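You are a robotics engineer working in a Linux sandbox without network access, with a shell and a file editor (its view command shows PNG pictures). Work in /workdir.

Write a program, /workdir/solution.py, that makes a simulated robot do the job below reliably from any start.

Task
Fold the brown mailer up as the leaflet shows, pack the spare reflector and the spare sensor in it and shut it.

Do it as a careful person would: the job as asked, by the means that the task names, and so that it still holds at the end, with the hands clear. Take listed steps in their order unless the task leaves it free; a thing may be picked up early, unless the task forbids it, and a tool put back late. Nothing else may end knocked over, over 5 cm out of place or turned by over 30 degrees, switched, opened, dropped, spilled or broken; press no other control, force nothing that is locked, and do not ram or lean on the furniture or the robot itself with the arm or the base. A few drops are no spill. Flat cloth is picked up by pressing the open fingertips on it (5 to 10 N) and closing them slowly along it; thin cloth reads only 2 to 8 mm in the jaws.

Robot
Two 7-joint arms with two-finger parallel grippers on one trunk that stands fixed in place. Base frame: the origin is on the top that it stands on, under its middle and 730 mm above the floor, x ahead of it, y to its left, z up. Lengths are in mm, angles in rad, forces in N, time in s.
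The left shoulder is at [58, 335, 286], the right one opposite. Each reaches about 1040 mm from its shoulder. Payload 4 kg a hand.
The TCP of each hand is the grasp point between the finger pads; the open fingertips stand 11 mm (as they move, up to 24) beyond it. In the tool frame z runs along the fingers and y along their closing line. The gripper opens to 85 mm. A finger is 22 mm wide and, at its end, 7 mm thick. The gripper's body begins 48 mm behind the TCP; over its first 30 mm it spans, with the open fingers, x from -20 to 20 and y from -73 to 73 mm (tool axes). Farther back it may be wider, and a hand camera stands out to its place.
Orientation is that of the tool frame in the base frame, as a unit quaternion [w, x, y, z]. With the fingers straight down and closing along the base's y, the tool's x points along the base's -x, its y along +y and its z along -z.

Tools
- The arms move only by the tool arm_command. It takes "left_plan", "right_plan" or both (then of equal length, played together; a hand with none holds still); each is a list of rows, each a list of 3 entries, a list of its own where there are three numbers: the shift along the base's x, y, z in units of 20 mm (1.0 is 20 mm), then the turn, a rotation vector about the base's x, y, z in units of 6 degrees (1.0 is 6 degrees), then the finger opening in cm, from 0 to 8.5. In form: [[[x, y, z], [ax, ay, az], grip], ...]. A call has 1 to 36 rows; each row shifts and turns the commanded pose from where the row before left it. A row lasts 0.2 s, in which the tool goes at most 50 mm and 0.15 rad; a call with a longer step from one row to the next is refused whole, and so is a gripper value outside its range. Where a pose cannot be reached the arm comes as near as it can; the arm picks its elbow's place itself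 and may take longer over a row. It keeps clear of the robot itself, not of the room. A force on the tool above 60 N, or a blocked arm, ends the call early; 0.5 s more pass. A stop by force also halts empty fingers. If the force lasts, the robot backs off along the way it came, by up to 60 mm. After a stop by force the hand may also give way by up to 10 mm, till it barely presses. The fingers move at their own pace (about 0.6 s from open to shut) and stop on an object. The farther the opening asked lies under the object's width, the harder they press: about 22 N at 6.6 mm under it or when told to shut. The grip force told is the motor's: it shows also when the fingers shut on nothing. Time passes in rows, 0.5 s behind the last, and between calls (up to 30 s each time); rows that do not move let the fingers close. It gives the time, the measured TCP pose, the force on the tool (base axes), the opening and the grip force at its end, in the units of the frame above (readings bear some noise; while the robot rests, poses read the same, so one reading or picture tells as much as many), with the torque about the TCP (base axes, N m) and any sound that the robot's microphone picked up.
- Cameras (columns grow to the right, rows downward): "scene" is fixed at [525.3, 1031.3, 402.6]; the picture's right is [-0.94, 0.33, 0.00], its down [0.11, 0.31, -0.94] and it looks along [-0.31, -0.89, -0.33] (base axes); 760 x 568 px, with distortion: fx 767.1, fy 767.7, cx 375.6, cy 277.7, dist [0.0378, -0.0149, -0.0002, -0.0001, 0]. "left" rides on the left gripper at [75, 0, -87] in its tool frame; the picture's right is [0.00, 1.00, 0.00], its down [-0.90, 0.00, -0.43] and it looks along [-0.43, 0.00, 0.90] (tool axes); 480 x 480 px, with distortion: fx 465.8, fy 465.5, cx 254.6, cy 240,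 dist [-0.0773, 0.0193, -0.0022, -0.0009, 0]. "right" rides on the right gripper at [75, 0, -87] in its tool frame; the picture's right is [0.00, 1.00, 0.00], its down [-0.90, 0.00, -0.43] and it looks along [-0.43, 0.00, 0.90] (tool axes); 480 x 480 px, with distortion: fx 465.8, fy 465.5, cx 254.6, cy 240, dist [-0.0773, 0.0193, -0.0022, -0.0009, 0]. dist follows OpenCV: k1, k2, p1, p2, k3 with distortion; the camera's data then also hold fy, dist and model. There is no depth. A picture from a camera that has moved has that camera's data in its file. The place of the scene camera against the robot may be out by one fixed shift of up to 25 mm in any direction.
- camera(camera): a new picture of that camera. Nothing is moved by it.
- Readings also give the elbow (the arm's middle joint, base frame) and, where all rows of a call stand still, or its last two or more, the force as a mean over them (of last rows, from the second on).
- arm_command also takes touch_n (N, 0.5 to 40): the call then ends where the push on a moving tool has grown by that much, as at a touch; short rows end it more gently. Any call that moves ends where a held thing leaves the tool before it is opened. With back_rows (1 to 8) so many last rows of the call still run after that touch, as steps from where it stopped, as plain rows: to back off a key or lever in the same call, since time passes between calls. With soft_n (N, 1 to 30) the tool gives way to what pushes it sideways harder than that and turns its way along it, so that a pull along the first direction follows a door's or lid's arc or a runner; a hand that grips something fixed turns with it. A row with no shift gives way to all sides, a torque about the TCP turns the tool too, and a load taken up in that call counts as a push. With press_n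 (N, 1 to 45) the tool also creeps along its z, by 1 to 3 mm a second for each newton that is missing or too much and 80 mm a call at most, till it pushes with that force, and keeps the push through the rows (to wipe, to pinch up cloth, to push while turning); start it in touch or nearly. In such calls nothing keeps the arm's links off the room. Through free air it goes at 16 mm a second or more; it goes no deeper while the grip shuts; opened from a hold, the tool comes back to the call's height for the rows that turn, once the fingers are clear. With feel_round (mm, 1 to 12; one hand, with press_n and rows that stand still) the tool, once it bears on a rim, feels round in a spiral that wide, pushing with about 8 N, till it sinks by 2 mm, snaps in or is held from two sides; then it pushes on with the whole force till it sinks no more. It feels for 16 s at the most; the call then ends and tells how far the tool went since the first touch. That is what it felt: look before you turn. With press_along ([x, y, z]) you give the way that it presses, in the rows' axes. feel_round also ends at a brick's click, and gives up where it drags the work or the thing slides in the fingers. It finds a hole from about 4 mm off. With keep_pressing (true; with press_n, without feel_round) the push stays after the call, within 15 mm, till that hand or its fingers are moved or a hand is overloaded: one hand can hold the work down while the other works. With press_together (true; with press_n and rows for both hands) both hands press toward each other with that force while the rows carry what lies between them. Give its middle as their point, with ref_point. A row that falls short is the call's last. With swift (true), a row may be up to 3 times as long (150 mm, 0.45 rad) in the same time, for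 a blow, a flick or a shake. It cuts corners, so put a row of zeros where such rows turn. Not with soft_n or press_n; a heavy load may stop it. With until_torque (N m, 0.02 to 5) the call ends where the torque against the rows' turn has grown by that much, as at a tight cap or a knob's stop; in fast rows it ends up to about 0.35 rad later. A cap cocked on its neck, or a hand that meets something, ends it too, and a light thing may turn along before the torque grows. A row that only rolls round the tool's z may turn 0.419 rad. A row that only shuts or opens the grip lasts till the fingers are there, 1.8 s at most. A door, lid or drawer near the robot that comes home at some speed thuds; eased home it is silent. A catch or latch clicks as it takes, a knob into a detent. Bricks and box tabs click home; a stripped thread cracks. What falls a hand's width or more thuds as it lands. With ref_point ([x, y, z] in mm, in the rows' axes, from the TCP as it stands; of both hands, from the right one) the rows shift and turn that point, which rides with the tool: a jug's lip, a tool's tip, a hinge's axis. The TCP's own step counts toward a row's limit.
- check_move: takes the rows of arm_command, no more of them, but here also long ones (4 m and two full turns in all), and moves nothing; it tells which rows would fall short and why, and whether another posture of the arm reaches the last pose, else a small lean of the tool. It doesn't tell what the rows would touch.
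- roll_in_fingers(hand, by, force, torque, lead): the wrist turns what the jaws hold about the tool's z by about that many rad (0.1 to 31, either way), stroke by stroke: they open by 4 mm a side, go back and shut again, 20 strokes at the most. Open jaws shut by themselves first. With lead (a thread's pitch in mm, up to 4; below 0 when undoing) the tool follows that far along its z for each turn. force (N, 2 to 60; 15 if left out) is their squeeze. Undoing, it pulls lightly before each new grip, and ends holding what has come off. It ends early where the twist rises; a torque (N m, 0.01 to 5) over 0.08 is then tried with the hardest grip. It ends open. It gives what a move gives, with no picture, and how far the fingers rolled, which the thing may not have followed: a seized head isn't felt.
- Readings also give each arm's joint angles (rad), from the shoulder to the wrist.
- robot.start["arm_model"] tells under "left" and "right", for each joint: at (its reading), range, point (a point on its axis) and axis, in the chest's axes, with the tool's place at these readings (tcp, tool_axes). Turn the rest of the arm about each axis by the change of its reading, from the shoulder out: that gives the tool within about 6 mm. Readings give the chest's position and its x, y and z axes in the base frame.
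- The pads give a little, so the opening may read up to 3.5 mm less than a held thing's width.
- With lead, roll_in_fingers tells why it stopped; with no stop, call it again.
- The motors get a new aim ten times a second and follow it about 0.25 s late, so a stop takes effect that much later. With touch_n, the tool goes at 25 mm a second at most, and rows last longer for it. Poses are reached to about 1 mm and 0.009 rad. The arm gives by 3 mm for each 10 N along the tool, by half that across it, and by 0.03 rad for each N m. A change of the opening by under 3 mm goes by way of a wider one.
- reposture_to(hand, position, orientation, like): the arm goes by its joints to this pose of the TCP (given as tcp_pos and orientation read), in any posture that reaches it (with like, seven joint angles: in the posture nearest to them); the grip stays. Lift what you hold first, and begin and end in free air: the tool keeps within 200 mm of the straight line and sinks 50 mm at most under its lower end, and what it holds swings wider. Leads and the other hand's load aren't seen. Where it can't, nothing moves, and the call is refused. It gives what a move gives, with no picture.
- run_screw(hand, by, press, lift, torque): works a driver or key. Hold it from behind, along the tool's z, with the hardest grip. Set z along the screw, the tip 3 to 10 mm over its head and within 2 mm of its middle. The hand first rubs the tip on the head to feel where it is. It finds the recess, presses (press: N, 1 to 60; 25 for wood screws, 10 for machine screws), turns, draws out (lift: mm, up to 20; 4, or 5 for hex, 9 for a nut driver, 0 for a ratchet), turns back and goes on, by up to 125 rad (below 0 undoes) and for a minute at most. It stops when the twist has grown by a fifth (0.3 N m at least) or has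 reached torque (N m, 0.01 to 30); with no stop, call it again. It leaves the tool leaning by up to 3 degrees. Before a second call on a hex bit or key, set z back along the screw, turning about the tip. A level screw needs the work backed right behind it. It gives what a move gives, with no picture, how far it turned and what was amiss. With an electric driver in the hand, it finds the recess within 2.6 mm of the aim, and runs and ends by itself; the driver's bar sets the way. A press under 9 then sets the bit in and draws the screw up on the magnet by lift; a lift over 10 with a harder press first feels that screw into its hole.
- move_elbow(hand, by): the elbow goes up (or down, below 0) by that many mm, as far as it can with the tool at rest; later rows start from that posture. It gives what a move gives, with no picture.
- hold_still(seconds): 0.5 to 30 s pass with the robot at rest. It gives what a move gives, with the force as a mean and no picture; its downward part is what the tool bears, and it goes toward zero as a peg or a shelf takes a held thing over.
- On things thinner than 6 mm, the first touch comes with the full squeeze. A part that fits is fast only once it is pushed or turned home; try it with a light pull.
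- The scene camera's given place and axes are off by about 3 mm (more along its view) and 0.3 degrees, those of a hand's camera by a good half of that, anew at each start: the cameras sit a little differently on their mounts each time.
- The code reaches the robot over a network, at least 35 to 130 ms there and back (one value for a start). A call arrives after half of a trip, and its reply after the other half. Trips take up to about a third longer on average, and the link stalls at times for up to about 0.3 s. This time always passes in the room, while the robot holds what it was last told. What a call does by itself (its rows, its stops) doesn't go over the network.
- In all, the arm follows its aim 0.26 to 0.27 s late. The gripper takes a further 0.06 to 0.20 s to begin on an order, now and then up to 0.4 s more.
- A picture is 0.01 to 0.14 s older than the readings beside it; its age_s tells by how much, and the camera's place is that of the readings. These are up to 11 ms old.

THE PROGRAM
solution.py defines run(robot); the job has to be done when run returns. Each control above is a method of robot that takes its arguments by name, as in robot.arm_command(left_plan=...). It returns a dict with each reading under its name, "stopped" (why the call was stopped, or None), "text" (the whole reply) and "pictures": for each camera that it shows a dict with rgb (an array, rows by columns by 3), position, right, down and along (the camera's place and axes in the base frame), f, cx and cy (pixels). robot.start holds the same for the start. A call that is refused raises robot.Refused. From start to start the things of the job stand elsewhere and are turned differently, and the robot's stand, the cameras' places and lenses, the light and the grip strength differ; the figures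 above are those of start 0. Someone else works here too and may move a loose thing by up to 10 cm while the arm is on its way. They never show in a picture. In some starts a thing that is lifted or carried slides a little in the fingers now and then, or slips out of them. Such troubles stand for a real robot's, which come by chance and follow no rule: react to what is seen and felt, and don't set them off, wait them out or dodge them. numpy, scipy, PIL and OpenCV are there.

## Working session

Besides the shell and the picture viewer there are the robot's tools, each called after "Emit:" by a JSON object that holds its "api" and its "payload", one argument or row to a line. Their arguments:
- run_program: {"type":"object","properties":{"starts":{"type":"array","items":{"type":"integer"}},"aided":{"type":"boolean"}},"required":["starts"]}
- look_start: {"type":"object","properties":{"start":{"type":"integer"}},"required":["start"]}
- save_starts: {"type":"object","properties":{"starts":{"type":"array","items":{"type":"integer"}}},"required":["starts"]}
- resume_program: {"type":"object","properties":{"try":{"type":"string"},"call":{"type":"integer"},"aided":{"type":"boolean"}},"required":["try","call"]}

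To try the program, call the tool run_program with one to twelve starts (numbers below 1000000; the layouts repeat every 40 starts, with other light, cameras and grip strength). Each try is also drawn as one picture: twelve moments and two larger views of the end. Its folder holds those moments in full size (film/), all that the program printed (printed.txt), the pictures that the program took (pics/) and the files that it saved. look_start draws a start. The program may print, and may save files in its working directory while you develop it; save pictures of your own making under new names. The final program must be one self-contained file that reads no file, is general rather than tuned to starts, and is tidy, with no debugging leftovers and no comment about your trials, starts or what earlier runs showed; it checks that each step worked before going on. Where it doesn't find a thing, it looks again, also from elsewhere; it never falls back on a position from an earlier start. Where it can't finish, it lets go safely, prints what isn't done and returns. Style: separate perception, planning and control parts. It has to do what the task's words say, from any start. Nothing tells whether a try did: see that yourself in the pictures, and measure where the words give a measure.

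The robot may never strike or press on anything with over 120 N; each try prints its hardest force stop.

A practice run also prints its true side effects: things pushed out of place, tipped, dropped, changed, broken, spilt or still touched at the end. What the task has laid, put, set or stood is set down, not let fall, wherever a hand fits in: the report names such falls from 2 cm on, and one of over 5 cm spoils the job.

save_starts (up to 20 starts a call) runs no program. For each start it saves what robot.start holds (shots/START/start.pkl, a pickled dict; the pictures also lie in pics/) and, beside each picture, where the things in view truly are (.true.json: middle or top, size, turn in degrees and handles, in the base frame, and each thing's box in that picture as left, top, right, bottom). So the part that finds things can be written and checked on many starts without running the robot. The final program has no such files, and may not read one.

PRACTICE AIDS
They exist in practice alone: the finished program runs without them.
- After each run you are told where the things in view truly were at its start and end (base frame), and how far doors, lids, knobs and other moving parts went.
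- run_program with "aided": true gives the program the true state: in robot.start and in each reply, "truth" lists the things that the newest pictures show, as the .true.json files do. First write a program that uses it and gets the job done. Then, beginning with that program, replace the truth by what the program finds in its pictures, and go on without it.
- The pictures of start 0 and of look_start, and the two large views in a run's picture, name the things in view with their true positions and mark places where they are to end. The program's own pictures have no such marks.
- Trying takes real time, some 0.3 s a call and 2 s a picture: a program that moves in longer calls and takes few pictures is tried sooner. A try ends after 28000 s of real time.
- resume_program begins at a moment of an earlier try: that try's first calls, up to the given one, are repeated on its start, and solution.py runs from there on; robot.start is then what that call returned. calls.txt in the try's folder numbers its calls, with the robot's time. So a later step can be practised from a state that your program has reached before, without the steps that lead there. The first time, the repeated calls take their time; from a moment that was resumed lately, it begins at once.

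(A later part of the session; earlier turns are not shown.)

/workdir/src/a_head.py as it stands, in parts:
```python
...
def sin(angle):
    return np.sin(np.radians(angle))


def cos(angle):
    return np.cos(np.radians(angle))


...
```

```bash
cd /workdir && cat > dev/sim_pass.py <<'E'
"""quasi-static 2D model of the wall-top crease pass; vectorised over error cases. x=u (outward), z up"""
import numpy as np
MY=np.array([96.,90.,90.]); EL=14.
def run(path,du,dz,mu,slide=1e9,ratio=1.0,speed=0.012,hard=0.0):
    n=len(du); q=np.tile([52.,2,36],(n,1)); mx=np.tile([90.,14,66],(n,1)); my=np.tile(MY,(n,1))*np.c_[np.ones(n),ratio*np.ones(n),np.ones(n)]
    box=np.zeros(n); fing=np.c_[path[0][0]+du,path[0][1]+dz]; stick=np.zeros((n,6)); prev=None
    P=np.vstack([np.linspace(a,b,max(2,int(np.hypot(*np.subtract(b,a))/speed/(1 if a[1]<86 else .3)))) for a,b in zip(path,path[1:])])
    d=lambda a:np.c_[np.cos(np.radians(a)),np.sin(np.radians(a))]
    for cmd in P:
        a=np.cumsum(q,1); e=[d(a[:,k]) for k in range(3)]; nn=[np.c_[v[:,1],-v[:,0]] for v in e]
        h=[np.c_[108+box,1.5+0*box]]
        for k,L in enumerate((63,7,61)): h.append(h[-1]+L*e[k])
        Q=np.zeros((n,3)); F=np.zeros((n,2)); cur=[]
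        def add(j,body,pt,nrm,pen,tpos):
            nonlocal F
            N=40*np.maximum(pen,0); t=np.c_[-nrm[:,1],nrm[:,0]]
            if prev is not None: stick[:,j]+=20*(tpos-prev[j])
            stick[:,j]=np.clip(stick[:,j],-mu*N,mu*N); cur.append(tpos)
            f=N[:,None]*nrm+stick[:,j:j+1]*t
            for k in range(body+1):
                r=pt-h[k]; Q[:,k]+=r[:,0]*f[:,1]-r[:,1]*f[:,0]
            F=F+f
        for j,c in enumerate(((-7,0.4),(-13,6.5))):
            pt=fing+c; r=pt-h[2]; s=(r*e[2]).sum(1); pen=np.where((s>0)&(s<61),1.5-(r*nn[2]).sum(1),-1)
            add(j,2,pt,-nn[2],np.where(pen<3,pen,0),-s)
        for j,(body,pt) in enumerate(((2,h[2]+1.5*nn[2]),(1,h[2]+1.5*nn[1]),(1,h[1]+1.5*nn[1]))):
            r=pt-fing; pen=np.where(abs(r[:,0])<6.7,r[:,1],-1)
            add(2+j,body,pt,np.tile([0,-1.],(n,1)),np.where(pen<3,pen,0),-r[:,0])
        prev=cur
        rest=0.55*(mx-11)*(mx>EL+.01); M=my*(1+hard*(mx-EL)/90)*(q-rest)/(mx-rest)
        M[:,0]+=120*np.maximum(q[:,0]-89.5,0); M[:,1]+=40*np.maximum(a[:,1]-168,0)
        q+=np.clip((Q-M)*np.array([2e-4,3e-3,2e-3]),-.2,.2); mx=np.maximum(mx,q)
        box+=np.sign(F[:,0])*np.maximum(abs(F[:,0])-slide,0)*2e-3
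        fing+=0.02*(np.c_[cmd[0]+du,cmd[1]+dz]-F*(0.9,0.42)-fing)
    return mx,q,box
PRE=[(152,96),(140,92),(131,80),(124.5,76.5)]
def table(name,path,**k):
    g=np.array([(u,z) for z in (3,2,1,0,-1,-2,-3) for u in (-4,-2,0,2,4)],float)
    print(name,k); R=[run(PRE+path,g[:,0],g[:,1],mu,**k) for mu in (0.4,0.55)]
    for i in range(0,35,5): print(f'  dz{g[i,1]:+.0f}',' | '.join(' '.join(f'{m[j,1]:3.0f}/{m[j,2]:3.0f}' for j in range(i,i+5)) for m,q,b in R), ' box',R[1][2][i+2].round(1))
if __name__=='__main__':
    table('old',[(108,80),(104,77),(101,74),(99,70),(99,66),(100,63),(102,60),(103,58),(103,57)])
E
time python3 dev/sim_pass.py
```

```text
old {}
  dz+3  14/ 66  14/ 66  14/ 66  14/ 66  14/ 66 |  14/ 66  14/ 66  14/ 66  14/ 66  14/ 66  box 0.0
  dz+2  14/ 66  14/ 66  14/ 66  14/ 66  14/ 66 |  14/ 66  14/ 66  14/ 66  14/ 66  14/ 66  box 0.0
  dz+1  14/ 66  14/ 66  14/ 66  14/ 66  14/ 66 |  14/ 66  14/ 66  14/ 66  14/ 66  14/ 66  box 0.0
  dz+0  14/ 66  14/ 66  14/ 66  14/ 66  14/ 66 |  14/ 66  14/ 66  14/ 66  14/ 66  14/ 66  box 0.0
  dz-1  14/ 66  14/ 66  14/ 66  14/ 66  14/ 66 |  14/ 66  14/ 66  14/ 66  14/ 66  14/ 66  box 0.0
  dz-2  14/ 66  14/ 66  14/ 66  14/ 66  14/ 66 |  14/ 66  14/ 66  14/ 66  14/ 66  14/ 66  box 0.0
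  dz-3  14/ 66  14/ 66  14/ 66  14/ 66  14/ 66 |  14/ 66  14/ 66  14/ 66  14/ 66  14/ 66  box 0.0
real	0m10.132s
user	0m10.138s
sys	0m0.036s
```

```bash
cd /workdir && sed -i 's/^PRE=.*/PRE=[(170,91),(165,90),(151,81),(141,73.5),(123.6,76.7)]/' dev/sim_pass.py && time python3 dev/sim_pass.py
```

```text
old {}
  dz+3  59/ 66  63/ 66  62/ 66  63/ 66  64/ 66 |  59/ 66  63/ 66  62/ 66  63/ 66  64/ 66  box 0.0
  dz+2  62/ 66  71/ 66  71/ 66  72/ 66  73/ 66 |  63/ 66  71/ 66  71/ 66  72/ 66  73/ 66  box 0.0
  dz+1  83/ 66  82/ 66  82/ 66  83/ 66  83/ 66 |  83/ 66  82/ 66  82/ 66  83/ 66  83/ 66  box 0.0
  dz+0  84/ 66  84/ 66  86/ 66  87/ 66  88/ 66 |  83/ 66  84/ 66  86/ 66  87/ 66  87/ 66  box 0.0
  dz-1  84/ 66  83/ 66  85/ 66  86/ 66  86/ 66 |  82/ 66  83/ 66  85/ 66  86/ 66  86/ 66  box 0.0
  dz-2  83/ 66  82/ 66  84/ 66  85/ 66  86/ 66 |  81/ 66  82/ 66  84/ 66  85/ 66  85/ 66  box 0.0
  dz-3  82/ 66  82/ 66  83/ 66  84/ 66  85/ 66 |  81/ 66  81/ 66  82/ 66  84/ 66  85/ 66  box 0.0
real	0m9.999s
user	0m10.067s
sys	0m0.020s
```

```bash
cd /workdir && for r in runs/057_start*; do grep -E "raise_edge.*[rl]I=(6|7)" $r/log.txt | sed 's/.*|//' | tr '\n' ' '; echo; done; cat > dev/sim_pass2.py <<'E'
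import sys; sys.path.insert(0,'dev')
from sim_pass import *
from multiprocessing import Pool
PATHS={
'old':[(108,80),(104,77),(101,74),(99,70),(99,66),(100,63),(102,60),(103,58),(103,57)],
'in':[(108,80),(104,77),(101,74),(98,71),(96,68),(95,65),(97,62),(101,60),(103,58)],
'low':[(116,74),(110,73),(104,72),(100,70),(97,67),(97,64),(100,61),(103,58)],
'lower':[(118,72),(112,70),(106,69),(101,68),(98,66),(98,63),(100,61),(103,58)],
'lowest':[(118,71),(112,68.5),(106,67),(101,66),(98,64),(98,62),(100,60),(103,58)],
}
def f(a):
    name,slide=a
    g=np.array([(u,z) for z in (3,1.5,0,-1.5,-3) for u in (-3,0,3)],float); o=[]
    for ratio in (1.1,1.25,1.4,1.6):
        m,q,b=run(PRE+PATHS[name],g[:,0],g[:,1],0.5,ratio=ratio,slide=slide)
        o.append(' '.join(''.join('.' if m[j,1]>55 and m[j,2]<80 else ('I' if m[j,2]>=80 else 't') for j in range(i,i+3)) for i in range(0,15,3))+f' b{b.min():3.0f}')
    return f'{name:7} {slide:4} '+' | '.join(o)
with Pool(8) as p: print(*p.map(f,[(n,s) for n in PATHS for s in (99,4)]),sep='\n')
E
time python3 dev/sim_pass2.py; nproc
```

```text
 rT=12 rI=65   lT=12 lI=65  
 rT=12 rI=65   lT=12 lI=65  
 rT=12 rI=65   lO=2 lT=12 lI=65  
 rO=2 rT=12 rI=64   lT=12 lI=65  
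 rT=11 rI=66   lT=12 lI=66  
 rT=12 rI=66   lT=12 lI=64  
 rT=12 rI=65   lT=11 lI=65  
 rT=11 rI=65   lT=12 lI=67  
 rT=12 rI=67   lT=12 lI=64  
 rT=12 rI=65   lT=12 lI=66  
old       99 ... ... ... ... ... b  0 | ttt ttt ... ... ... b  0 | ttt ttt ttt ... ... b  0 | ttI ttt ttt ttt ... b  0
old        4 ... ... ... ... ... b -1 | ttt tt. ... ... ... b -1 | ttt ttt ttt ... ... b -2 | ttI ttt ttt ttt ... b -2
in        99 t.. ... ... ... ... b  0 | ttt t.. ... ... ... b  0 | Itt Itt .t. ... ... b  0 | Itt ttt ttt ttt ... b  0
in         4 t.. ... ... ... ... b -2 | ttt ... ... ... ... b -2 | ttt ttt tt. ... ... b -3 | ttt ttt ttt ttt ... b -4
low       99 t.t ... ... ..t .tt b  0 | ttt ... ..t ..t .tt b  0 | ttt ttt ..t .tt .tt b  0 | ttt ttt .tt ttt ttt b  0
low        4 ttt ... ..t ttt ttt b-15 | ttt .tt .tt ttt ttt b-15 | ttt ttt ttt ttt ttt b-14 | ttt ttt ttt ttt ttt b-14
lower     99 ..t ..t .tt ttt ttt b  0 | ttt .tt .tt ttt ttt b  0 | ttt ttt ttt ttt ttt b  0 | ttt ttt ttt ttt ttt b  0
lower      4 ttt ttt ttt ttt ttt b-14 | ttt ttt ttt ttt ttt b-15 | ttt ttt ttt ttt ttt b-14 | ttt ttt ttt ttt ttt b-15
lowest    99 .tt ttt ttt ttt ttt b  0 | ttt ttt ttt ttt ttt b  0 | ttt ttt ttt ttt ttt b  0 | ttt ttt ttt ttt ttt b  0
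lowest     4 ttt ttt ttt ttt ttt b-14 | ttt ttt ttt ttt ttt b-13 | ttt ttt ttt ttt ttt b-13 | ttt ttt ttt ttt ttt b-14
2
real	2m3.512s
user	4m4.452s
sys	0m0.093s
```

```bash
cd /workdir && python3 - <<'E'
s=open('dev/sim_pass.py').read()
s=s.replace("enumerate(((-7,0.4),(-13,6.5)))","enumerate(((-7,0.4),(7,0.4),(-13,6.5)))").replace("add(2+j,body","add(3+j,body").replace("speed=0.012","speed=0.02")
s=s.replace("def run(path,du,dz,mu,slide=1e9,ratio=1.0,","def run(path,du,dz,mu,slide=1e9,ratio=1.0,log=None,")
s=s.replace("    return mx,q,box","        if log is not None: log.append((cmd,q.copy(),F.copy()))\n    return mx,q,box")
open('dev/sim_pass.py','w').write(s)
E
cat > dev/sim_pass2.py <<'E'
import sys; sys.path.insert(0,'dev')
from sim_pass import *
from multiprocessing import Pool
PATHS={
'old':[(108,80),(104,77),(101,74),(99,70),(99,66),(100,63),(102,60),(103,58),(103,57)],
'in':[(108,80),(104,77),(101,74),(98,71),(96,68),(95,65),(97,62),(101,60),(103,58)],
'out':[(110,80),(107,77),(104,74),(102,70),(102,66),(102,62),(103,58)],
'flat':[(116,76),(110,76),(106,75),(103,72),(101,69),(101,65),(102,61),(103,58)],
}
def f(name):
    g=np.array([(u,z,r,mu) for mu in (.3,.55) for r in (1.1,1.25,1.4) for z in (3,1.5,0,-1.5,-3) for u in (-3,0,3)],float)
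    m,q,b=run(PRE+PATHS[name],g[:,0],g[:,1],g[:,3],ratio=g[:,2],slide=6)
    c=np.array(['.' if m[j,1]>55 and m[j,2]<80 else ('I' if m[j,2]>=80 else 't') for j in range(len(g))]).reshape(2,3,5,3)
    return '\n'.join(f'{name:7} '+' | '.join(' '.join(''.join(z) for z in r) for r in mu) for mu in c)
if __name__=='__main__':
    with Pool(2) as p: print(*p.map(f,list(PATHS)),sep='\n')
    L=[]; run(PRE+PATHS['old'],np.array([0.,-2]),np.array([0.,2]),.55,ratio=1.25,log=L)
    for c,q,F in L[-2600::140]: print(c.round(0),q.round(0).ravel(),F.round(1).ravel())
E
time python3 dev/sim_pass2.py
```

```text
old     ttt ttt ... ... ... | ttt ttt ttt ... ... | ttt ttt ttt .tt ...
old     ttt ttt ... ... ... | ttt ttt ttt ... ... | ttt ttt ttt .tt ...
in      ttt ... ... ... ... | ttt ttt ... ... ... | ttt ttt ttt ... ...
in      ttt ... ... ... ... | ttt ttt .tt ... ... | ttt ttt ttt ..t ...
out     ttt ttt ttt ... ... | ttt ttt ttt .tt ..t | ttt ttt ttt ttt ..t
out     ttt ttt ttt ... ... | ttt ttt ttt .tt ... | ttt ttt ttt ttt ..t
flat    ttt ttt ..t ... ..t | ttt ttt ttt ..t ..t | ttt ttt ttt .tt .tt
flat    ttt ttt ..t ... ..t | ttt ttt .tt ..t .tt | ttt ttt ttt .tt ttt
[132.  75.] [74.  4. 40. 75.  5. 41.] [ 0.   0.  -1.9 -0.2]
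[129.  76.] [76.  4. 40. 77.  5. 41.] [0. 0. 0. 0.]
[126.  76.] [78.  4. 40. 78.  5. 41.] [0. 0. 0. 0.]
[124.  77.] [80.  4. 40. 80.  5. 41.] [0. 0. 0. 0.]
[121.  77.] [81.  5. 40. 81.  5. 41.] [ 0.   0.  -2.6 -0.6]
[118.  78.] [83.  5. 40. 83.  5. 41.] [0. 0. 0. 0.]
[115.  78.] [84.  5. 41. 84.  5. 42.] [0. 0. 0. 0.]
[113.  79.] [86.  5. 41. 86.  5. 42.] [-0.7 -0.2  0.   0. ]
[110.  80.] [87.  5. 41. 87.  4. 43.] [-3.3 -1.6  0.   0. ]
[107.  79.] [88.  4. 42. 89.  3. 43.] [ 0.  0. -7. -4.]
[105.  78.] [90.  6. 42. 90.  6. 43.] [-1.8 -3.1 -4.6 -3.1]
[103.  76.] [90.  8. 46. 91.  8. 45.] [-2.2 -4.8 -5.6 -4.8]
[101.  74.] [91. 11. 51. 91. 11. 49.] [-2.4 -6.2 -3.1 -4.1]
[100.  71.] [91. 14. 57. 91. 13. 54.] [-2.3 -8.  -3.  -5.9]
[99. 69.] [91. 20. 62. 91. 17. 60.] [-1.8 -8.7 -2.6 -7. ]
[99. 66.] [91. 25. 63. 91. 23. 64.] [ -1.5 -14.2  -2.   -9.9]
[100.  63.] [90. 30. 59. 91. 27. 61.] [ -0.5 -19.4  -1.1 -15.4]
[101.  61.] [90. 37. 53. 90. 32. 58.] [  0.8 -23.6   0.2 -20. ]
[103.  59.] [88. 45. 47. 89. 39. 52.] [ -4.3 -32.1   1.  -24.3]
real	0m12.229s
user	0m20.647s
sys	0m0.080s
```

```bash
cd /workdir && sed -i 's/np.array(\[2e-4,3e-3,2e-3\])/np.array([1e-4,2.5e-3,2e-3])/; s/N=40\*np/N=25*np/; s/+=20\*(tpos/+=10*(tpos/' dev/sim_pass.py && cat > dev/sim_pass2.py <<'E'
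import sys; sys.path.insert(0,'dev')
from sim_pass import *
from multiprocessing import Pool
PATHS={
'old':[(108,80),(104,77),(101,74),(99,70),(99,66),(100,63),(102,60),(103,58),(103,54)],
'in':[(108,80),(104,77),(101,74),(98,71),(96,68),(95,65),(97,62),(101,60),(103,58),(103,54)],
'diag':[(110,79),(107,76),(104,72),(102,68),(100,64),(99,61),(101,58),(103,54)],
'diag2':[(111,78),(108,74),(105,70),(103,66),(101,62),(100,58),(102,54)],
'diag3':[(109,79),(105,76),(102,72),(100,68),(98,64),(97,61),(99,58),(102,54)],
'flat':[(116,76),(110,76),(106,75),(103,72),(101,69),(101,65),(102,61),(103,54)],
}
U=(-6,-3,0,3); Z=(4,2,0,-2); RA=(1.1,1.3,1.5); MU=(.3,.55,.8)
def f(name):
    g=np.array([(u,z,r,mu) for mu in MU for r in RA for z in Z for u in U],float)
    m,q,b=run(PRE+PATHS[name],g[:,0],g[:,1],g[:,3],ratio=g[:,2],slide=6,speed=.012)
    c=np.array(['I' if m[j,2]>=85 else 'i' if m[j,2]>70 else '.' if m[j,1]>55 else 't' for j in range(len(g))]).reshape(3,3,4,4)
    return '\n'.join(f'{name:7} '+' | '.join(' '.join(''.join(z) for z in r) for r in mu) for mu in c)+f' b{np.median(b):.1f}'
if __name__=='__main__':
    with Pool(2) as p: print(*p.map(f,list(PATHS)),sep='\n')
E
time python3 dev/sim_pass2.py
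```

```text
old     ..ii .... .... .... | iIII ..ii .... .... | IIII iiii i.ii i...
old     ..ii .... .... .... | iiII ..ii ...i .... | IIII iiii ..ii ...i
old     ..ii .... .... .... | .iII ..ii ...i .... | iIII iiii ..ii ...i b0.0
in      .... .... .... .... | IiII i..i .... .... | IIII IIii Iii. I...
in      .... .... .... .... | ..II ..ii .... .... | IIII iiii ...i ....
in      .... .... .... .... | ..II ...i .... .... | iIII .iii ...i .... b0.0
diag    .... .... .... .... | iiii .... .... .... | iiii iiit .i.. ...t
diag    ...i .... .... .... | iiii ..ii ...i .... | iiiI iiii ..ii ...i
diag    .... .... .... .... | iiii ..ii ...i .... | iiiI iiii ..ii ...i b0.0
diag2   .... .... ...t .... | iiit .... ...t ...t | iiit iitt ...t ...t
diag2   ...i .... .... .... | iiii ..ii ...i .... | iiIi iiii ..ii ...i
diag2   .... .... .... .... | iiii ..ii ...i .... | iiii tiii ..ii ..ii b0.0
diag3   .... .... .... .... | .iii .... .... .... | iiii iiii i.i. ....
diag3   .... .... .... .... | .iii ..ii ...i .... | iiiI .iii ..ii ....
diag3   .... .... .... .... | .iii ..ii ...i .... | iiiI .iii ..ii .... b0.0
flat    .... .... .... .... | ttii .... .... .... | iiii ttii .... ....
flat    .... .... .... .... | ttii ...i .... .... | tiii ttii ...t ....
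flat    .... .... .... .... | ttii ..ti .... .... | iiii tiii ...i ...i b0.0
real	0m23.218s
user	0m45.925s
sys	0m0.037s
```

```bash
cd /workdir && ls && wc -l src/* && cat src/e_job.py
```

```text
L.sh
dev
keep
log.txt
mk.py
mk.sh
pics
runs
shots
solution.py
src
start0
tab.py
  142 src/a_head.py
   91 src/a_model.py
   83 src/b_items.py
  285 src/b_see.py
  165 src/c_control.py
  260 src/c_plan.py
   60 src/dbg.py
  642 src/e_job.py
 1728 total

# ------------------------------------------------------------------------------------------
# The job
# ------------------------------------------------------------------------------------------

SIDES = (1, -1)
LOOKS = {"front": (150, -85, 250, 0, 16, 0), "above": (140, -120, 390, 0, 10, 0), "side": (175, -75, 190, 55, 9, 12)}
SURVEY = ((300, 240, -90), (380, 150, 0), (300, 240, 90))


def require(condition, trouble):
    if not condition:
        raise StepFailed(trouble)


def still(rows, opening=None):
    return [(None, None, opening)] * rows


class Worker:
    """What all the steps share: the arms, the eyes, and what is known of the things."""

    def __init__(self, robot):
        self.arms = Arms(robot)
        self.eyes = Eyes(self.arms)
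        self.mailer = self.bench = self.held = None
        self.work = Mailer(WORK_PLACE)
        self.items = {}

    def glance(self, sides, doubts=None, shift=0):
        """Brings what is known of the mailer up to date, from where these hands are. doubts gives the folds
        that may have changed, with what is expected of them."""
        views, expected = [self.eyes.view(HAND[side]) for side in sides], self.mailer.changed(doubts or {})
        dbg_track(expected, doubts, shift, len(views), self.eyes)  #DBG
        seen = track_mailer(views, expected, doubts or (), shift)
        if mismatch(views, seen) > 0.02:
            again = track_mailer(views, expected, doubts or (), 110)
            seen = min((seen, again), key=lambda mailer: mismatch(views, mailer))
        seen = dbg_seen(seen, mismatch(views, seen), doubts)  #DBG
        self.mailer = seen
        require(mismatch(views, seen) < 0.2, "the mailer does not look as it should")

    def look_pose(self, side, where="front"):
        """A place for looking at the mailer: over a front corner, from higher up, or from the side."""
        u, v, z, azimuth, forward, outward = LOOKS[where]
        rotation = self.mailer.tool(side * azimuth, forward, side * outward)
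        return eased(HAND[side], (self.mailer.point(side * u, v, z), rotation, OPEN))

    def look(self, sides, doubts=None, shift=0, where="front"):
        self.arms.travel({HAND[side]: self.look_pose(side, where) for side in sides})
        self.glance(sides, doubts, shift)

    def follow(self, hand, path, speed=45, **options):
        require(self.arms.follow(hand, path, speed, **options), f"the {hand} hand was stopped ({self.arms.trouble()})")

    def both(self, path_of, speed=45, **options):
        done = self.arms.move({HAND[side]: path_of(side) for side in SIDES}, speed, **options)
        require(done, f"the hands were stopped ({self.arms.trouble()})")

    def pin(self, hand, place, frame, force=28):
        """Presses the blank on the bench with the open fingers."""
        point, rotation = self.mailer.point(*place), self.mailer.tool(*frame)
        self.arms.travel({hand: tips_on(point + 8 * UP, rotation, OPEN)})
        self.follow(hand, [tips_on(point - 11 * UP, rotation, OPEN)], 5)
        pressure = self.arms.force(hand)[2]
        require(pressure > 12, "the pinning hand does not bear on the blank")
        if pressure < force - 4:
            self.follow(hand, [tips_on(point - min(22, 1 + 10 * force / pressure) * UP, rotation, OPEN)], 4)

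    def require_pinch(self, hand, what, thickness=CARD):
        require(abs(self.arms.opening(hand) - thickness) < 2 + thickness / 6, f"the {hand} hand missed the {what}")

    def let_go(self, hand, opening=40):
        pose = with_grip(self.arms.here(hand), opening)
        self.arms.follow(hand, [pose] * 3 + [shifted(drawn_back(pose, 45), 15 * UP)])

    def hands_off(self):
        """Sets down what is carried, lets go and lifts both hands clear."""
        if self.held:
            hand, self.held = self.held.hand, None
            self.arms.feel(hand, -self.arms.here(hand)[0][2] * UP, 4)
            self.let_go(hand, min(OPEN, self.arms.opening(hand) + 12))
        for hand in HANDS:
            if 1.5 < self.arms.opening(hand) < 14:
                self.let_go(hand, 30)
            position, rotation, _ = self.arms.here(hand)
            if position[2] < 200:
                self.arms.follow(hand, [(vec(*position[:2], 200), rotation, None)], 25)

    def attempt(self, step, arguments, folds, tries=4):
        """Does a step. After a failure it takes the hands off, looks at these folds and begins the step anew."""
        for number in range(tries):
            try:
                if number:
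                    self.hands_off()
                if number and folds:
                    self.look(SIDES, {name: self.mailer[name] for name in folds}, 40, "above")
                return step(*arguments)
            except (StepFailed, self.arms.robot.Refused) as trouble:
                print(f"{step.__name__.replace('_', ' ')}: {trouble}")
                dbg("FAILED", step.__name__, trouble)  #DBG
        raise StepFailed


class Surveyor(Worker):
    """Finds the things."""

    def views_from(self, places, height=400):
        """A view from each hand at its (x, y, azimuth)."""
        self.arms.travel({hand: eased(hand, (vec(x, y, height), tool(azimuth), OPEN))
                          for hand, (x, y, azimuth) in places.items()})
        return [self.eyes.view(hand) for hand in places]

    def overview(self):
        return [view for x, y, azimuth in SURVEY
                for view in self.views_from({HAND[side]: (x, side * y, side * azimuth) for side in SIDES})]

    def survey(self):
        self.arms.draw_in()
        views = self.overview()
        mailer, share = search_blank(views)
        require(share > 0.4, "the flat mailer is not to be seen")
        self.mailer = self.eyes.calibrate(views, mailer)
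        dbg_seen(self.mailer, mismatch(views, self.mailer), None); dbg(self.eyes.mounts, self.eyes.gains)  #DBG
        require(mismatch(views, self.mailer) < 0.1, "the views of the flat mailer do not agree")
        self.bench = bench_map(views, self.mailer)
        for name in Item.SIZES:
            self.find(name, views)

    def find(self, name, views=()):
        """Finds an item: in these views, else from above its last place, else all over the bench."""
        item, sure = search_item(views, name, self.bench)
        guess = item or self.items.get(name)
        if sure < 0.5 and guess:
            side = 1 if guess.centre[1] > 0 else -1
            self.stand_by(HAND[-side])
            for ahead, azimuth in ((80, 0), (20, -side * 50)):
                x, y = max(guess.centre[0] + ahead, 310), guess.centre[1] - side * 50
                closer = self.views_from({HAND[side]: (x, y, azimuth)}, 330)
                item, sure = max((item, sure), search_item(closer, name, self.bench), key=lambda found: found[1])
                if sure >= 0.5:
                    break
        if item is None:
            wide = self.views_from({HAND[side]: (330, side * 320, -side * 35) for side in SIDES})
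            item, sure = search_item(wide + self.overview(), name, self.bench)
        require(item, f"the {name} is not to be seen")
        dbg_item(item, sure)  #DBG
        self.items[name] = item

    def stand_by(self, hand):
        place = vec(350, SIDE[hand] * 320, 300)
        if np.linalg.norm(self.arms.here(hand)[0] - place) > 30:
            self.arms.travel({hand: (place, tool(0), None)})


class Packer(Surveyor):
    """Moves the two items."""

    def obstacles(self, name):
        return obstacle_balls(self.mailer, [item for other, item in self.items.items() if other != name])

    def plan_packing(self, item, mailer, side):
        """A hold by the near hand in which the item can go straight into the mailer, and the way there."""
        obstacles = obstacle_balls(mailer)
        for grasp in plan_grasps(item, obstacles, self.bench, range(10, 37, 4)):
            if grasp.skew == grasp.offset == grasp.aside == 0 and SIDE[grasp.hand] * (item.centre[1] - mailer["y"]) > 0:
                way = way_to_slot(grasp, mailer, side)
                if way_is_free(grasp.hand, way, obstacles):
                    yield grasp, way

    def plan_parking(self, item, stations):
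        """A hold in which the item can go to a free spot beside the work place, and the way there."""
        ground = self.bench & (BENCH.fill([other.outline(25) for other in self.items.values() if other.name != item.name]) == 0)
        ground = ground | (BENCH.fill([item.outline(25)]) > 0)
        free = cv2.distanceTransform(ground.astype(np.uint8), cv2.DIST_L2, 5) * BENCH.cell
        free, obstacles = np.minimum(free, work_area(stations)), self.obstacles(item.name)
        spots = {hand: plan_spots(item, free, self.work, SIDE[hand])[:40] for hand in HANDS}
        for grasp in plan_grasps(item, obstacles, self.bench, range(-18, 55, 6))[:80]:
            for spot in spots[grasp.hand]:
                way = way_to_spot(grasp, spot)
                if way_is_free(grasp.hand, way, obstacles):
                    yield grasp, way
                    break

    def approach(self, name, plans):
        """Brings a hand over the item by the first plan that the robot can carry out, and looks closely."""
        item = self.items[name]
        for grasp, way in islice(plans(item), 40):
            self.stand_by(HAND[-SIDE[grasp.hand]])
            if self.arms.reaches({grasp.hand: self.arms.route(grasp.hand, grasp.hover(), 220) + [grasp.pick()] + way}):
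                break
            dbg("  no:", grasp.hand, grasp.half_turn, grasp.lean, grasp.skew, grasp.offset, grasp.aside, grasp.pick()[0])  #DBG
        else:
            raise StepFailed(f"no hand can take the {name}")
        dbg("grasp", name, grasp.hand, grasp.half_turn, grasp.lean, grasp.skew, grasp.offset, grasp.aside, way[-1][0])  #DBG
        self.arms.travel({grasp.hand: grasp.hover()}, 220)
        if self.arms.elbow_sticks_out(grasp.hand, way[-1]):
            self.arms.go_home(grasp.hand)
            self.arms.travel({grasp.hand: grasp.hover()}, 220)
        view = self.eyes.view(grasp.hand)
        sharpness, seen = fit_outline(view, item, 22, item.yaw + np.arange(-12, 13))
        coloured, _ = judge_item(view, seen)
        dbg_item(seen, sharpness, coloured)  #DBG
        if sharpness < (0.35 if np.linalg.norm(seen.centre - item.centre) < 6 else 0.5) or coloured < 0.1:
            self.arms.follow(grasp.hand, [drawn_back(grasp.hover(), 90)] * 4)
            self.find(name, [view, self.eyes.view(grasp.hand)])
            return None
        self.items[name] = grasp.item = seen
        return grasp, way

    def transfer(self, name, plans):
        """Picks the item up, carries it along the planned way and sets it down."""
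        for _ in range(3):
            ready = self.approach(name, plans)
            if ready:
                break
        require(ready, f"the {name} is not where it was seen")
        grasp, way = ready
        hand, width = grasp.hand, grasp.item.width
        self.follow(hand, [grasp.hover(), drawn_back(grasp.pick(), 36)], 20)
        require(self.arms.feel(hand, 36 * grasp.pick()[1][:, 2], 6) > 33, f"the fingers touched something above the {name}")
        self.follow(hand, still(5, width - 8))
        if abs(self.arms.opening(hand) - width) > 4:
            self.let_go(hand, width + 26)
            raise StepFailed(f"the fingers missed the {name}")
        self.held = grasp
        lifted = shifted(self.arms.here(hand), 35 * UP)
        arrived = self.arms.follow(hand, [lifted] + way[1:] + still(2), 30, spin=6, carrying=True)
        drop = way[-1][0][2] - grasp.pick()[0][2]
        left = drop - self.arms.feel(hand, -(drop + 3) * UP, 3, 4) if arrived else drop
        if self.arms.opening(hand) < width - 5:
            self.held = None
            self.items[name] = Item(name, self.arms.pose(hand)[0], grasp.item.yaw)
            raise StepFailed(f"the {name} slipped out of the fingers")
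        require(left < 12, f"the hand with the {name} was stopped ({self.arms.trouble()})")
        self.held = None
        pose = with_grip(self.arms.here(hand), width + 10)
        self.follow(hand, [pose] * 4 + [shifted(drawn_back(pose, 25), 10 * UP), shifted(drawn_back(pose, 70), 50 * UP)]
                    + still(3), 30)
        azimuth = tool_angles(pose[1])[0]
        self.items[name] = Item(name, pose[0] + 15 * pose[1][:, 2] - grasp.offset * heading(azimuth), azimuth)
        view = self.eyes.view(hand)
        sharpness, seen = fit_outline(view, self.items[name], 20, self.items[name].yaw + np.arange(-10, 11))
        dbg_item(seen, sharpness, *judge_item(view, seen))  #DBG
        require(sharpness > 0.45 and judge_item(view, seen)[0] > 0.1, f"the {name} is not where it was set down")
        self.items[name] = seen

    def with_search(self, name, step):
        """Does step; if it fails, the item is looked for before the next attempt."""
        try:
            step()
        except StepFailed:
            self.hands_off()
            self.find(name)
            raise

    def clear_away(self, name):
        """Moves the item aside if it lies where the mailer is to be folded."""
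        item, stations = self.items[name], [self.mailer, self.work]
        if room_for(item, work_area(stations)) < 10 or abs(item.centre[1] - self.work["y"]) < 255:
            self.with_search(name, lambda: self.transfer(name, lambda item: self.plan_parking(item, stations)))

    def is_packed(self, name):
        corners = (self.items[name].outline() - self.mailer.origin) @ self.mailer.frame
        return abs(corners[:, 0]).max() < 92 and abs(corners[:, 1] - 6).max() < 61

    def pack(self, name):
        others = [self.items[other] for other in self.items if other != name and self.is_packed(other)]
        offset = (others[0] if others else self.items[name]).centre - self.mailer.origin
        side = np.sign(offset @ self.mailer.u) * (-1 if others else 1)

        def step():
            if not any(self.plan_packing(self.items[name], self.mailer, side)):
                self.transfer(name, lambda item: self.plan_parking(item, [self.mailer]))
            self.transfer(name, lambda item: self.plan_packing(item, self.mailer, side))
            require(self.is_packed(name), f"the {name} does not lie well inside")

        if not self.is_packed(name):
            self.with_search(name, step)


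class Folder(Surveyor):
    """Folds the blank up into an open box."""

    def raise_edge(self, hand, rotation, crease, length, bite=13):
        """Lifts a flat panel by its edge: first a little by friction, then from below to nearly upright."""
        def at(distance, z):
            return crease.beside(rotation, distance + 7, z)

        self.arms.travel({hand: at(length + 7, 5)}, 130)
< truncated lines 315-406 >
..., 15, CARD / 2), outward), mailer.tool(0, 12)
            self.raise_edge(hand, rotation, crease, 63)
            self.ease_back(hand, rotation, crease, 63)
        self.look(SIDES, {"front": 80, front_ear: 87, back_ear: 89, inner: 31})
        require(min(self.mailer[front_ear], self.mailer[back_ear]) > 70, "an ear does not stay turned in")
        require(self.mailer[inner] > 22, "the inner wall did not rise")

    @staticmethod
    def ear_pose(mailer, side, angle, hold, lean, sink=0.0, opening=0):
        """The fingers on a back ear, hold = (along the back wall, along the ear), with the wall at angle."""
        crease = Crease(mailer.point(side * 104.5, 66.5, CARD / 2), mailer.v)
        point = crease.at(angle, hold[0]) + hold[1] * crease.along(angle + 90) - sink * UP
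        return point, mailer.tool(0, lean), opening

    def pinch_ears(self, sides, angle, hold, lean):
        poses = {HAND[side]: self.ear_pose(self.mailer, side, angle, hold, lean, opening=45) for side in sides}
        self.arms.travel({hand: drawn_back(pose, 45) for hand, pose in poses.items()}, 120)
        require(self.arms.move({hand: [pose] + still(4, 0) for hand, pose in poses.items()}, 15), "an ear is in the way")
        for hand in poses:
            self.require_pinch(hand, "back ear")

    def raise_back_wall(self, side):
        """Raises the back wall by its ears, in strokes between which the hands take a new grip in turn. The blank
        slides forward meanwhile so that the lid clears the mast. The hand of the other side goes on holding."""
        def slid(angle):
            ahead = SLIDE * np.interp(angle, (16, 24, 32, 40, 48), (1, 0.95, 0.65, 0.3, 0))
            return self.mailer.changed({**WORK_PLACE, "x": self.work["x"] + ahead, "back": angle})

        for hand in HANDS:
            self.arms.go_home(hand)
        for stroke in range(7):
            start = self.mailer["back"]
            end = 90 if start > 48 else start + 31
            hold, lean = (14 + 0.45 * start, 50 - start / 12), start if start < 20 else -3
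            self.pinch_ears([side] if stroke else SIDES, start, hold, lean)
            if stroke:
                self.let_go(HAND[-side])
                self.pinch_ears([-side], start, hold, lean)
            self.both(lambda k: [self.ear_pose(slid(angle), k, angle, hold, lean + angle - start, (angle - start) / 15)
                                 for angle in np.linspace(start, end, 7)], 10)
            self.let_go(HAND[side])
            self.mailer = slid(end)
            self.look([side], {"back": end - 2}, 12)
            if self.mailer["back"] > 83:
                return
        raise StepFailed("the back wall is not upright")

    def right_front_wall(self, side):
        """Pushes the front wall just past upright, so that its ears lie below the wall tops."""
        crease, rotation = front_crease(self.mailer, side * 55), self.mailer.tool(0, 17)
        self.arms.travel({HAND[side]: crease.push(rotation, 62, 50)})
        self.follow(HAND[side], crease.sweep(rotation, (80, 90, 95, 95, 95, 85, 70, 60), 50), 6)

    def roll_wall(self, side):
        """Raises the outer wall, rolls the inner wall over the ears and presses its tabs into their slots."""
        mailer, hand, v = self.mailer, HAND[side], 30
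        rotation, chain = mailer.tool(0, 17), Crease(mailer.point(side * 108, v, CARD / 2), side * mailer.u)

        def at(u, z, opening=0, tilt=0, width=0):
            return with_grip(tips_on(mailer.point(side * u, v, z), mailer.tool(0, 17, -side * tilt), width), opening)

        def under_edge(outer, inner, clear=0):
            point = chain.at(outer, 70) + 62 * chain.along(outer + inner) + (13 + clear) * chain.flat
            return tips_on(vec(*point[:2], max(4, point[2] - 25)), rotation)

        def on_inner_wall(outer, top, inner, radius, opening=0):
            """The finger that is nearer the mailer's middle on the inner wall, at these three folds."""
            point = chain.at(outer, 63) + 7 * chain.along(outer + top) + radius * chain.along(outer + top + inner)
            inward = chain.along(outer + top + inner + 90)
            finger = -np.sign(rotation[:, 1] @ chain.flat)
            middle = rotation @ vec(0, finger * (opening / 2 + 3.5), 0)
            lead = ((tip_corners(opening, (finger,)) @ rotation.T - middle) @ inward).max()
            return tips_at(point - (lead + CARD / 2) * inward - middle, rotation, opening)

        clicks = self.arms.clicks
        self.arms.travel({hand: under_edge(0, 25, 8)})
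        self.follow(hand, [under_edge(*folds) for folds in ((0, 35), (2, 50), (10, 60), (18, 68))]
                    + [on_inner_wall(outer, 10, 62, 36) for outer in (30, 45, 60, 75, 90)], 8)
        self.follow(hand, [on_inner_wall(*state) for state in ((75, 7, 52, 36), (60, 4, 40, 36), (52, 2, 36, 34))], 8)
        self.follow(hand, [on_inner_wall(*state) for state in ((58, 3, 40, 20), (66, 4, 44, 8), (80, 4, 44, 7))], 6)
        self.follow(hand, [at(*place) for place in ((108, 80), (104, 77), (101, 74), (99, 70), (99, 66), (100, 63),
                                                   (102, 60), (103, 58), (103, 58))] + still(2), 2)
        self.follow(hand, [at(103, 70), at(125, 80), at(160, 80)] + still(2, 50), 8)
        self.follow(hand, [on_inner_wall(*folds, 35, 50) for folds in ((42, 42, 30), (60, 50, 40), (75, 58, 46), (90, 66, 52))], 8)
        for width, z in ((44, 28), (40, 16), (40, 6), (30, 6), (22, 7), (15, 8)):
            self.follow(hand, [at(110 - width / 2, z, width, width=width)], 4)
        self.follow(hand, [at(104.5, 8, width=9)] * 3, 3)
        self.follow(hand, [at(105, 7, tilt=3, width=9), at(105.5, 7, tilt=6, width=9)] + still(2), 3)
        self.follow(hand, [at(104.5, 7, width=9)] + still(3, 24), 3)

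        def top(v, z, opening=0):
            return with_grip(tips_on(mailer.point(side * 104, v, z), mailer.tool(0, 12)), opening)

        self.follow(hand, [top(10, 78, 24)] + still(3, 0), 20)
        for v in (10, -30, 35):
            self.follow(hand, [top(v, 78), top(v, 68)], 20)
            self.follow(hand, [top(v, 58)] * 3, 2)
            if self.arms.clicks > clicks:
                self.follow(hand, [top(v, 51)] * 2, 2)
            self.follow(hand, [top(v, 78)])
            if self.arms.clicks >= clicks + 2:
                break
        self.mailer = mailer.changed({("outer", side): 90, ("top", side): 84, ("inner", side): 96})
        return self.arms.clicks > clicks

    def hold_wall(self, side, v):
        """Holds the box by a finished side wall."""
        pose = with_grip(tips_on(self.mailer.point(side * 104.5, v, 20), self.mailer.tool(0, 15), 9), 40)
        self.arms.travel({HAND[side]: shifted(pose, 60 * UP)})
        self.follow(HAND[side], [pose] + still(4, 0) + [with_grip(shifted(pose, -2.5 * UP), 0)], 20)
        self.require_pinch(HAND[side], "side wall", 9.5)

    def release_wall(self, side):
        pose = with_grip(self.arms.here(HAND[side]), 35)
        self.follow(HAND[side], [pose] * 3 + [shifted(pose, 100 * UP)])

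    def close_first_side(self):
        self.raise_back_wall(1)
        self.right_front_wall(1)
        require(self.roll_wall(1), "the first side wall did not click home")

    def close_second_side(self):
        self.hold_wall(1, 25)
        if self.arms.opening("right") < 14:
            self.let_go("right")
        self.mailer = self.mailer.changed({"back": 85, "front": 87})
        self.look([-1], shift=10)
        require(self.roll_wall(-1), "the second side wall did not click home")
        self.release_wall(1)
        self.look(SIDES, {("outer", side): 90 for side in SIDES})
        require(min(self.mailer["outer", side] for side in SIDES) > 72, "a side wall has sprung open")
        self.mailer = self.mailer.changed({("outer", side): 90 for side in SIDES})


class Closer(Folder):
    """Shuts the lid. Its angles count from upright toward the front."""

    def lid_crease(self, u=0.0, v=66.5):
        return Crease(self.mailer.point(u, v, 64.5), UP, -self.mailer.v)

    def crease_tuck(self, side):
        """Bends the tuck flap over while the other hand holds the box."""
        self.hold_wall(-side, -20)
        hand, lid = HAND[side], self.lid_crease(side * 55)
        root = self.mailer.outlines()["lid"][1:3].mean(0) - lid.point
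        rest = np.degrees(np.arctan2(-root @ self.mailer.v, root[2]))

        def on_flap(angle, flap, radius, opening=0):
            return tips_at(lid.at(angle, 130) + radius * lid.along(flap), self.mailer.tool(side * 90, flap), opening)

        flap = rest + max(self.mailer["tuck"], 4)
        grip = on_flap(rest, flap, 28, 60)
        self.arms.travel({hand: drawn_back(grip, 55)}, 330)
        self.follow(hand, [grip] + [on_flap(rest, flap, 28)] * 4, 20)
        self.require_pinch(hand, "tuck flap")
        bend = ((-8, 15), (-14, 35), (-22, 55), (-28, 70), (-32, 80), (-32, 80))
        self.follow(hand, [on_flap(*angles, 28) for angles in bend if angles[1] > flap], 10, spin=5.7)
        self.require_pinch(hand, "tuck flap")
        self.follow(hand, [on_flap(*angles, 28) for angles in ((-10, 68), (14, 68), (6, 60))]
                    + [on_flap(6, 60, 28, 40)] * 3 + [on_flap(6, 60, 85, 40)], 15, spin=5.7)
        self.arms.travel({hand: (self.mailer.point(side * 230, -80, 300), self.mailer.tool(side * 60), None)})
        self.release_wall(-side)
        self.look(SIDES, {"lid": 2, "tuck": 53}, where="above")
        require(self.mailer["tuck"] > 28, "the tuck flap does not stay bent")

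    def wing_pose(self, side, angle, fold, opening=0):
        """The fingers on a wing that is folded in by fold, with the lid at angle."""
        lid = self.lid_crease(side * 96.5)
        wing = side * self.mailer.u * cos(fold) + lid.along(angle + 90) * sin(fold)
        rotation = tool_frame(-lid.along(angle) * cos(20) - wing * sin(20), wing)
        return tips_at(lid.at(angle, 80) + 42 * wing, rotation, opening)

    def enter_wings(self):
        """Turns both wings in and lowers the lid till they stand between the side walls."""
        self.arms.travel({HAND[side]: drawn_back(self.wing_pose(side, 5, 0, 70), 45) for side in SIDES})
        self.both(lambda side: [self.wing_pose(side, 5, 0, 70)] + [self.wing_pose(side, 5, 0)] * 4, 20)
        for hand in HANDS:
            self.require_pinch(hand, "wing")
        self.both(lambda side: [self.wing_pose(side, 4, fold) for fold in (20, 40, 60, 80, 95, 95)], 12, spin=6.9)
        self.both(lambda side: [self.wing_pose(side, *angles) for angles in ((12, 95), (22, 95), (32, 95))], 8)
        self.both(lambda side: [self.wing_pose(side, angle, 93) for angle in (42, 50, 50)], 8)

    def leave_wing(self, side):
        pose = self.wing_pose(side, 50, 90, 22)
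        self.follow(HAND[side], [pose] * 4 + [drawn_back(pose, 42)], 25)
        self.follow(HAND[side], [(self.mailer.point(side * 130, -120, 135), self.mailer.tool(0, 55), 22),
                                 (self.mailer.point(side * 190, -125, 165), self.mailer.tool(0, 45), 0)])

    def shut_lid(self, side=1):
        """One finger takes the lid over and brings it down while the other steers the tuck flap in."""
        self.enter_wings()
        mailer, steering, pressing = self.mailer, HAND[side], HAND[-side]
        lid, behind, ahead = self.lid_crease(v=69), mailer.tool(180, -10), mailer.tool(0, 22)

        def on_lid(angle, depth=1.5):
            return shifted(lid.push(behind, angle, 24), depth * lid.along(angle + 90))

        def on_flap(angle, fold, radius):
            return Crease(lid.at(angle, 130), UP, -mailer.v).push(ahead, angle + fold, radius)

        self.leave_wing(-side)
        self.follow(pressing, [(mailer.point(-side * 190, -60, 230), mailer.tool(0), 0)])
        self.arms.travel({pressing: on_lid(50, -12)}, 230)
        self.follow(pressing, [on_lid(50, -3), on_lid(52), on_lid(52)], 5)
        self.leave_wing(side)
        self.follow(steering, [(mailer.point(side * 120, -110, 220), ahead, 0), on_flap(52, 30, 45)])
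        for state in ((53, 60, 44), (53, 80, 40), (53, 100, 36), (54, 112, 34)):
            self.follow(steering, [on_flap(*state)] * 2, 6)
        for angle, fold, radius in ((60, 111, 32), (65, 109, 32), (70, 107, 30), (75, 105, 24), (79, 102, 17)):
            self.both(lambda k: [on_flap(angle, fold, radius) if k == side else on_lid(angle + 1)] * 2, 5)
        self.follow(steering, [shifted(self.arms.here(steering), 10 * UP - 25 * mailer.v), (mailer.point(0, -90, 150), ahead, 0)])
        self.follow(pressing, [on_lid(angle) for angle in (84, 88, 92, 92)], 3)
        self.follow(steering, [tips_on(mailer.point(0, -45, z), mailer.tool(0, 10)) for z in (100, 75)])
        self.follow(steering, [tips_on(mailer.point(0, -45, 58), mailer.tool(0, 10))] * 3, 3)
        self.both(lambda k: [shifted(self.arms.here(HAND[k]), 100 * UP + k * aside * mailer.u) for aside in (0, 130)])
        self.mailer = mailer.changed({"back": 87, "tuck": 85, **{("wing", k): 89 for k in SIDES}})
        self.look(SIDES, {"lid": 95}, 10, "side")
        require(self.mailer["back"] + self.mailer["lid"] > 173, "the lid does not stay shut")


class Job(Packer, Closer):
    """All the steps in their order."""

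    def steps(self):
        """What each step is called, the step, its arguments, and the folds that a failed attempt leaves in doubt."""
        def sided(side, *panels):
            return [(panel, side) for panel in panels]

        yield "finding the mailer and the spare parts", self.survey, (), []
        for name in self.items:
            yield "making room", self.clear_away, (name,), ["front"]
        yield "the front wall", self.fold_front_wall, (), ["front", *sided(1, "front ear"), *sided(-1, "front ear")]
        for side in SIDES:
            yield "the ears", self.crease_side, (side,), sided(side, "front ear", "back ear", "inner")
        yield "the back wall and the first side wall", self.close_first_side, (), ["back", *sided(1, "outer", "top", "inner")]
        yield "the second side wall", self.close_second_side, (), sided(-1, "outer", "top", "inner")
        for name in self.items:
            yield f"packing the {name}", self.pack, (name,), ["lid"]
        yield "the tuck flap", self.prepare_lid, (), ["lid", "tuck"]
        yield "shutting the lid", self.shut_lid, (), ["lid", "tuck", *sided(1, "wing"), *sided(-1, "wing")]

    def prepare_lid(self):
        self.look(SIDES, {"lid": 0}, where="above")
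        self.crease_tuck(1)


def run(robot):
    job = Job(robot)
    dbg_count = -1  #DBG
    for what, *step in job.steps():
        dbg_count += 1  #DBG
        if dbg_step(job, dbg_count, what): continue  #DBG
        try:
            job.attempt(*step)
        except StepFailed:
            print(f"Not done: {what}, and all that comes after it.")
            break
    else:
        print("Done: the mailer is folded, packed and shut.")
    if STOP: return  #DBG
    job.hands_off()
```

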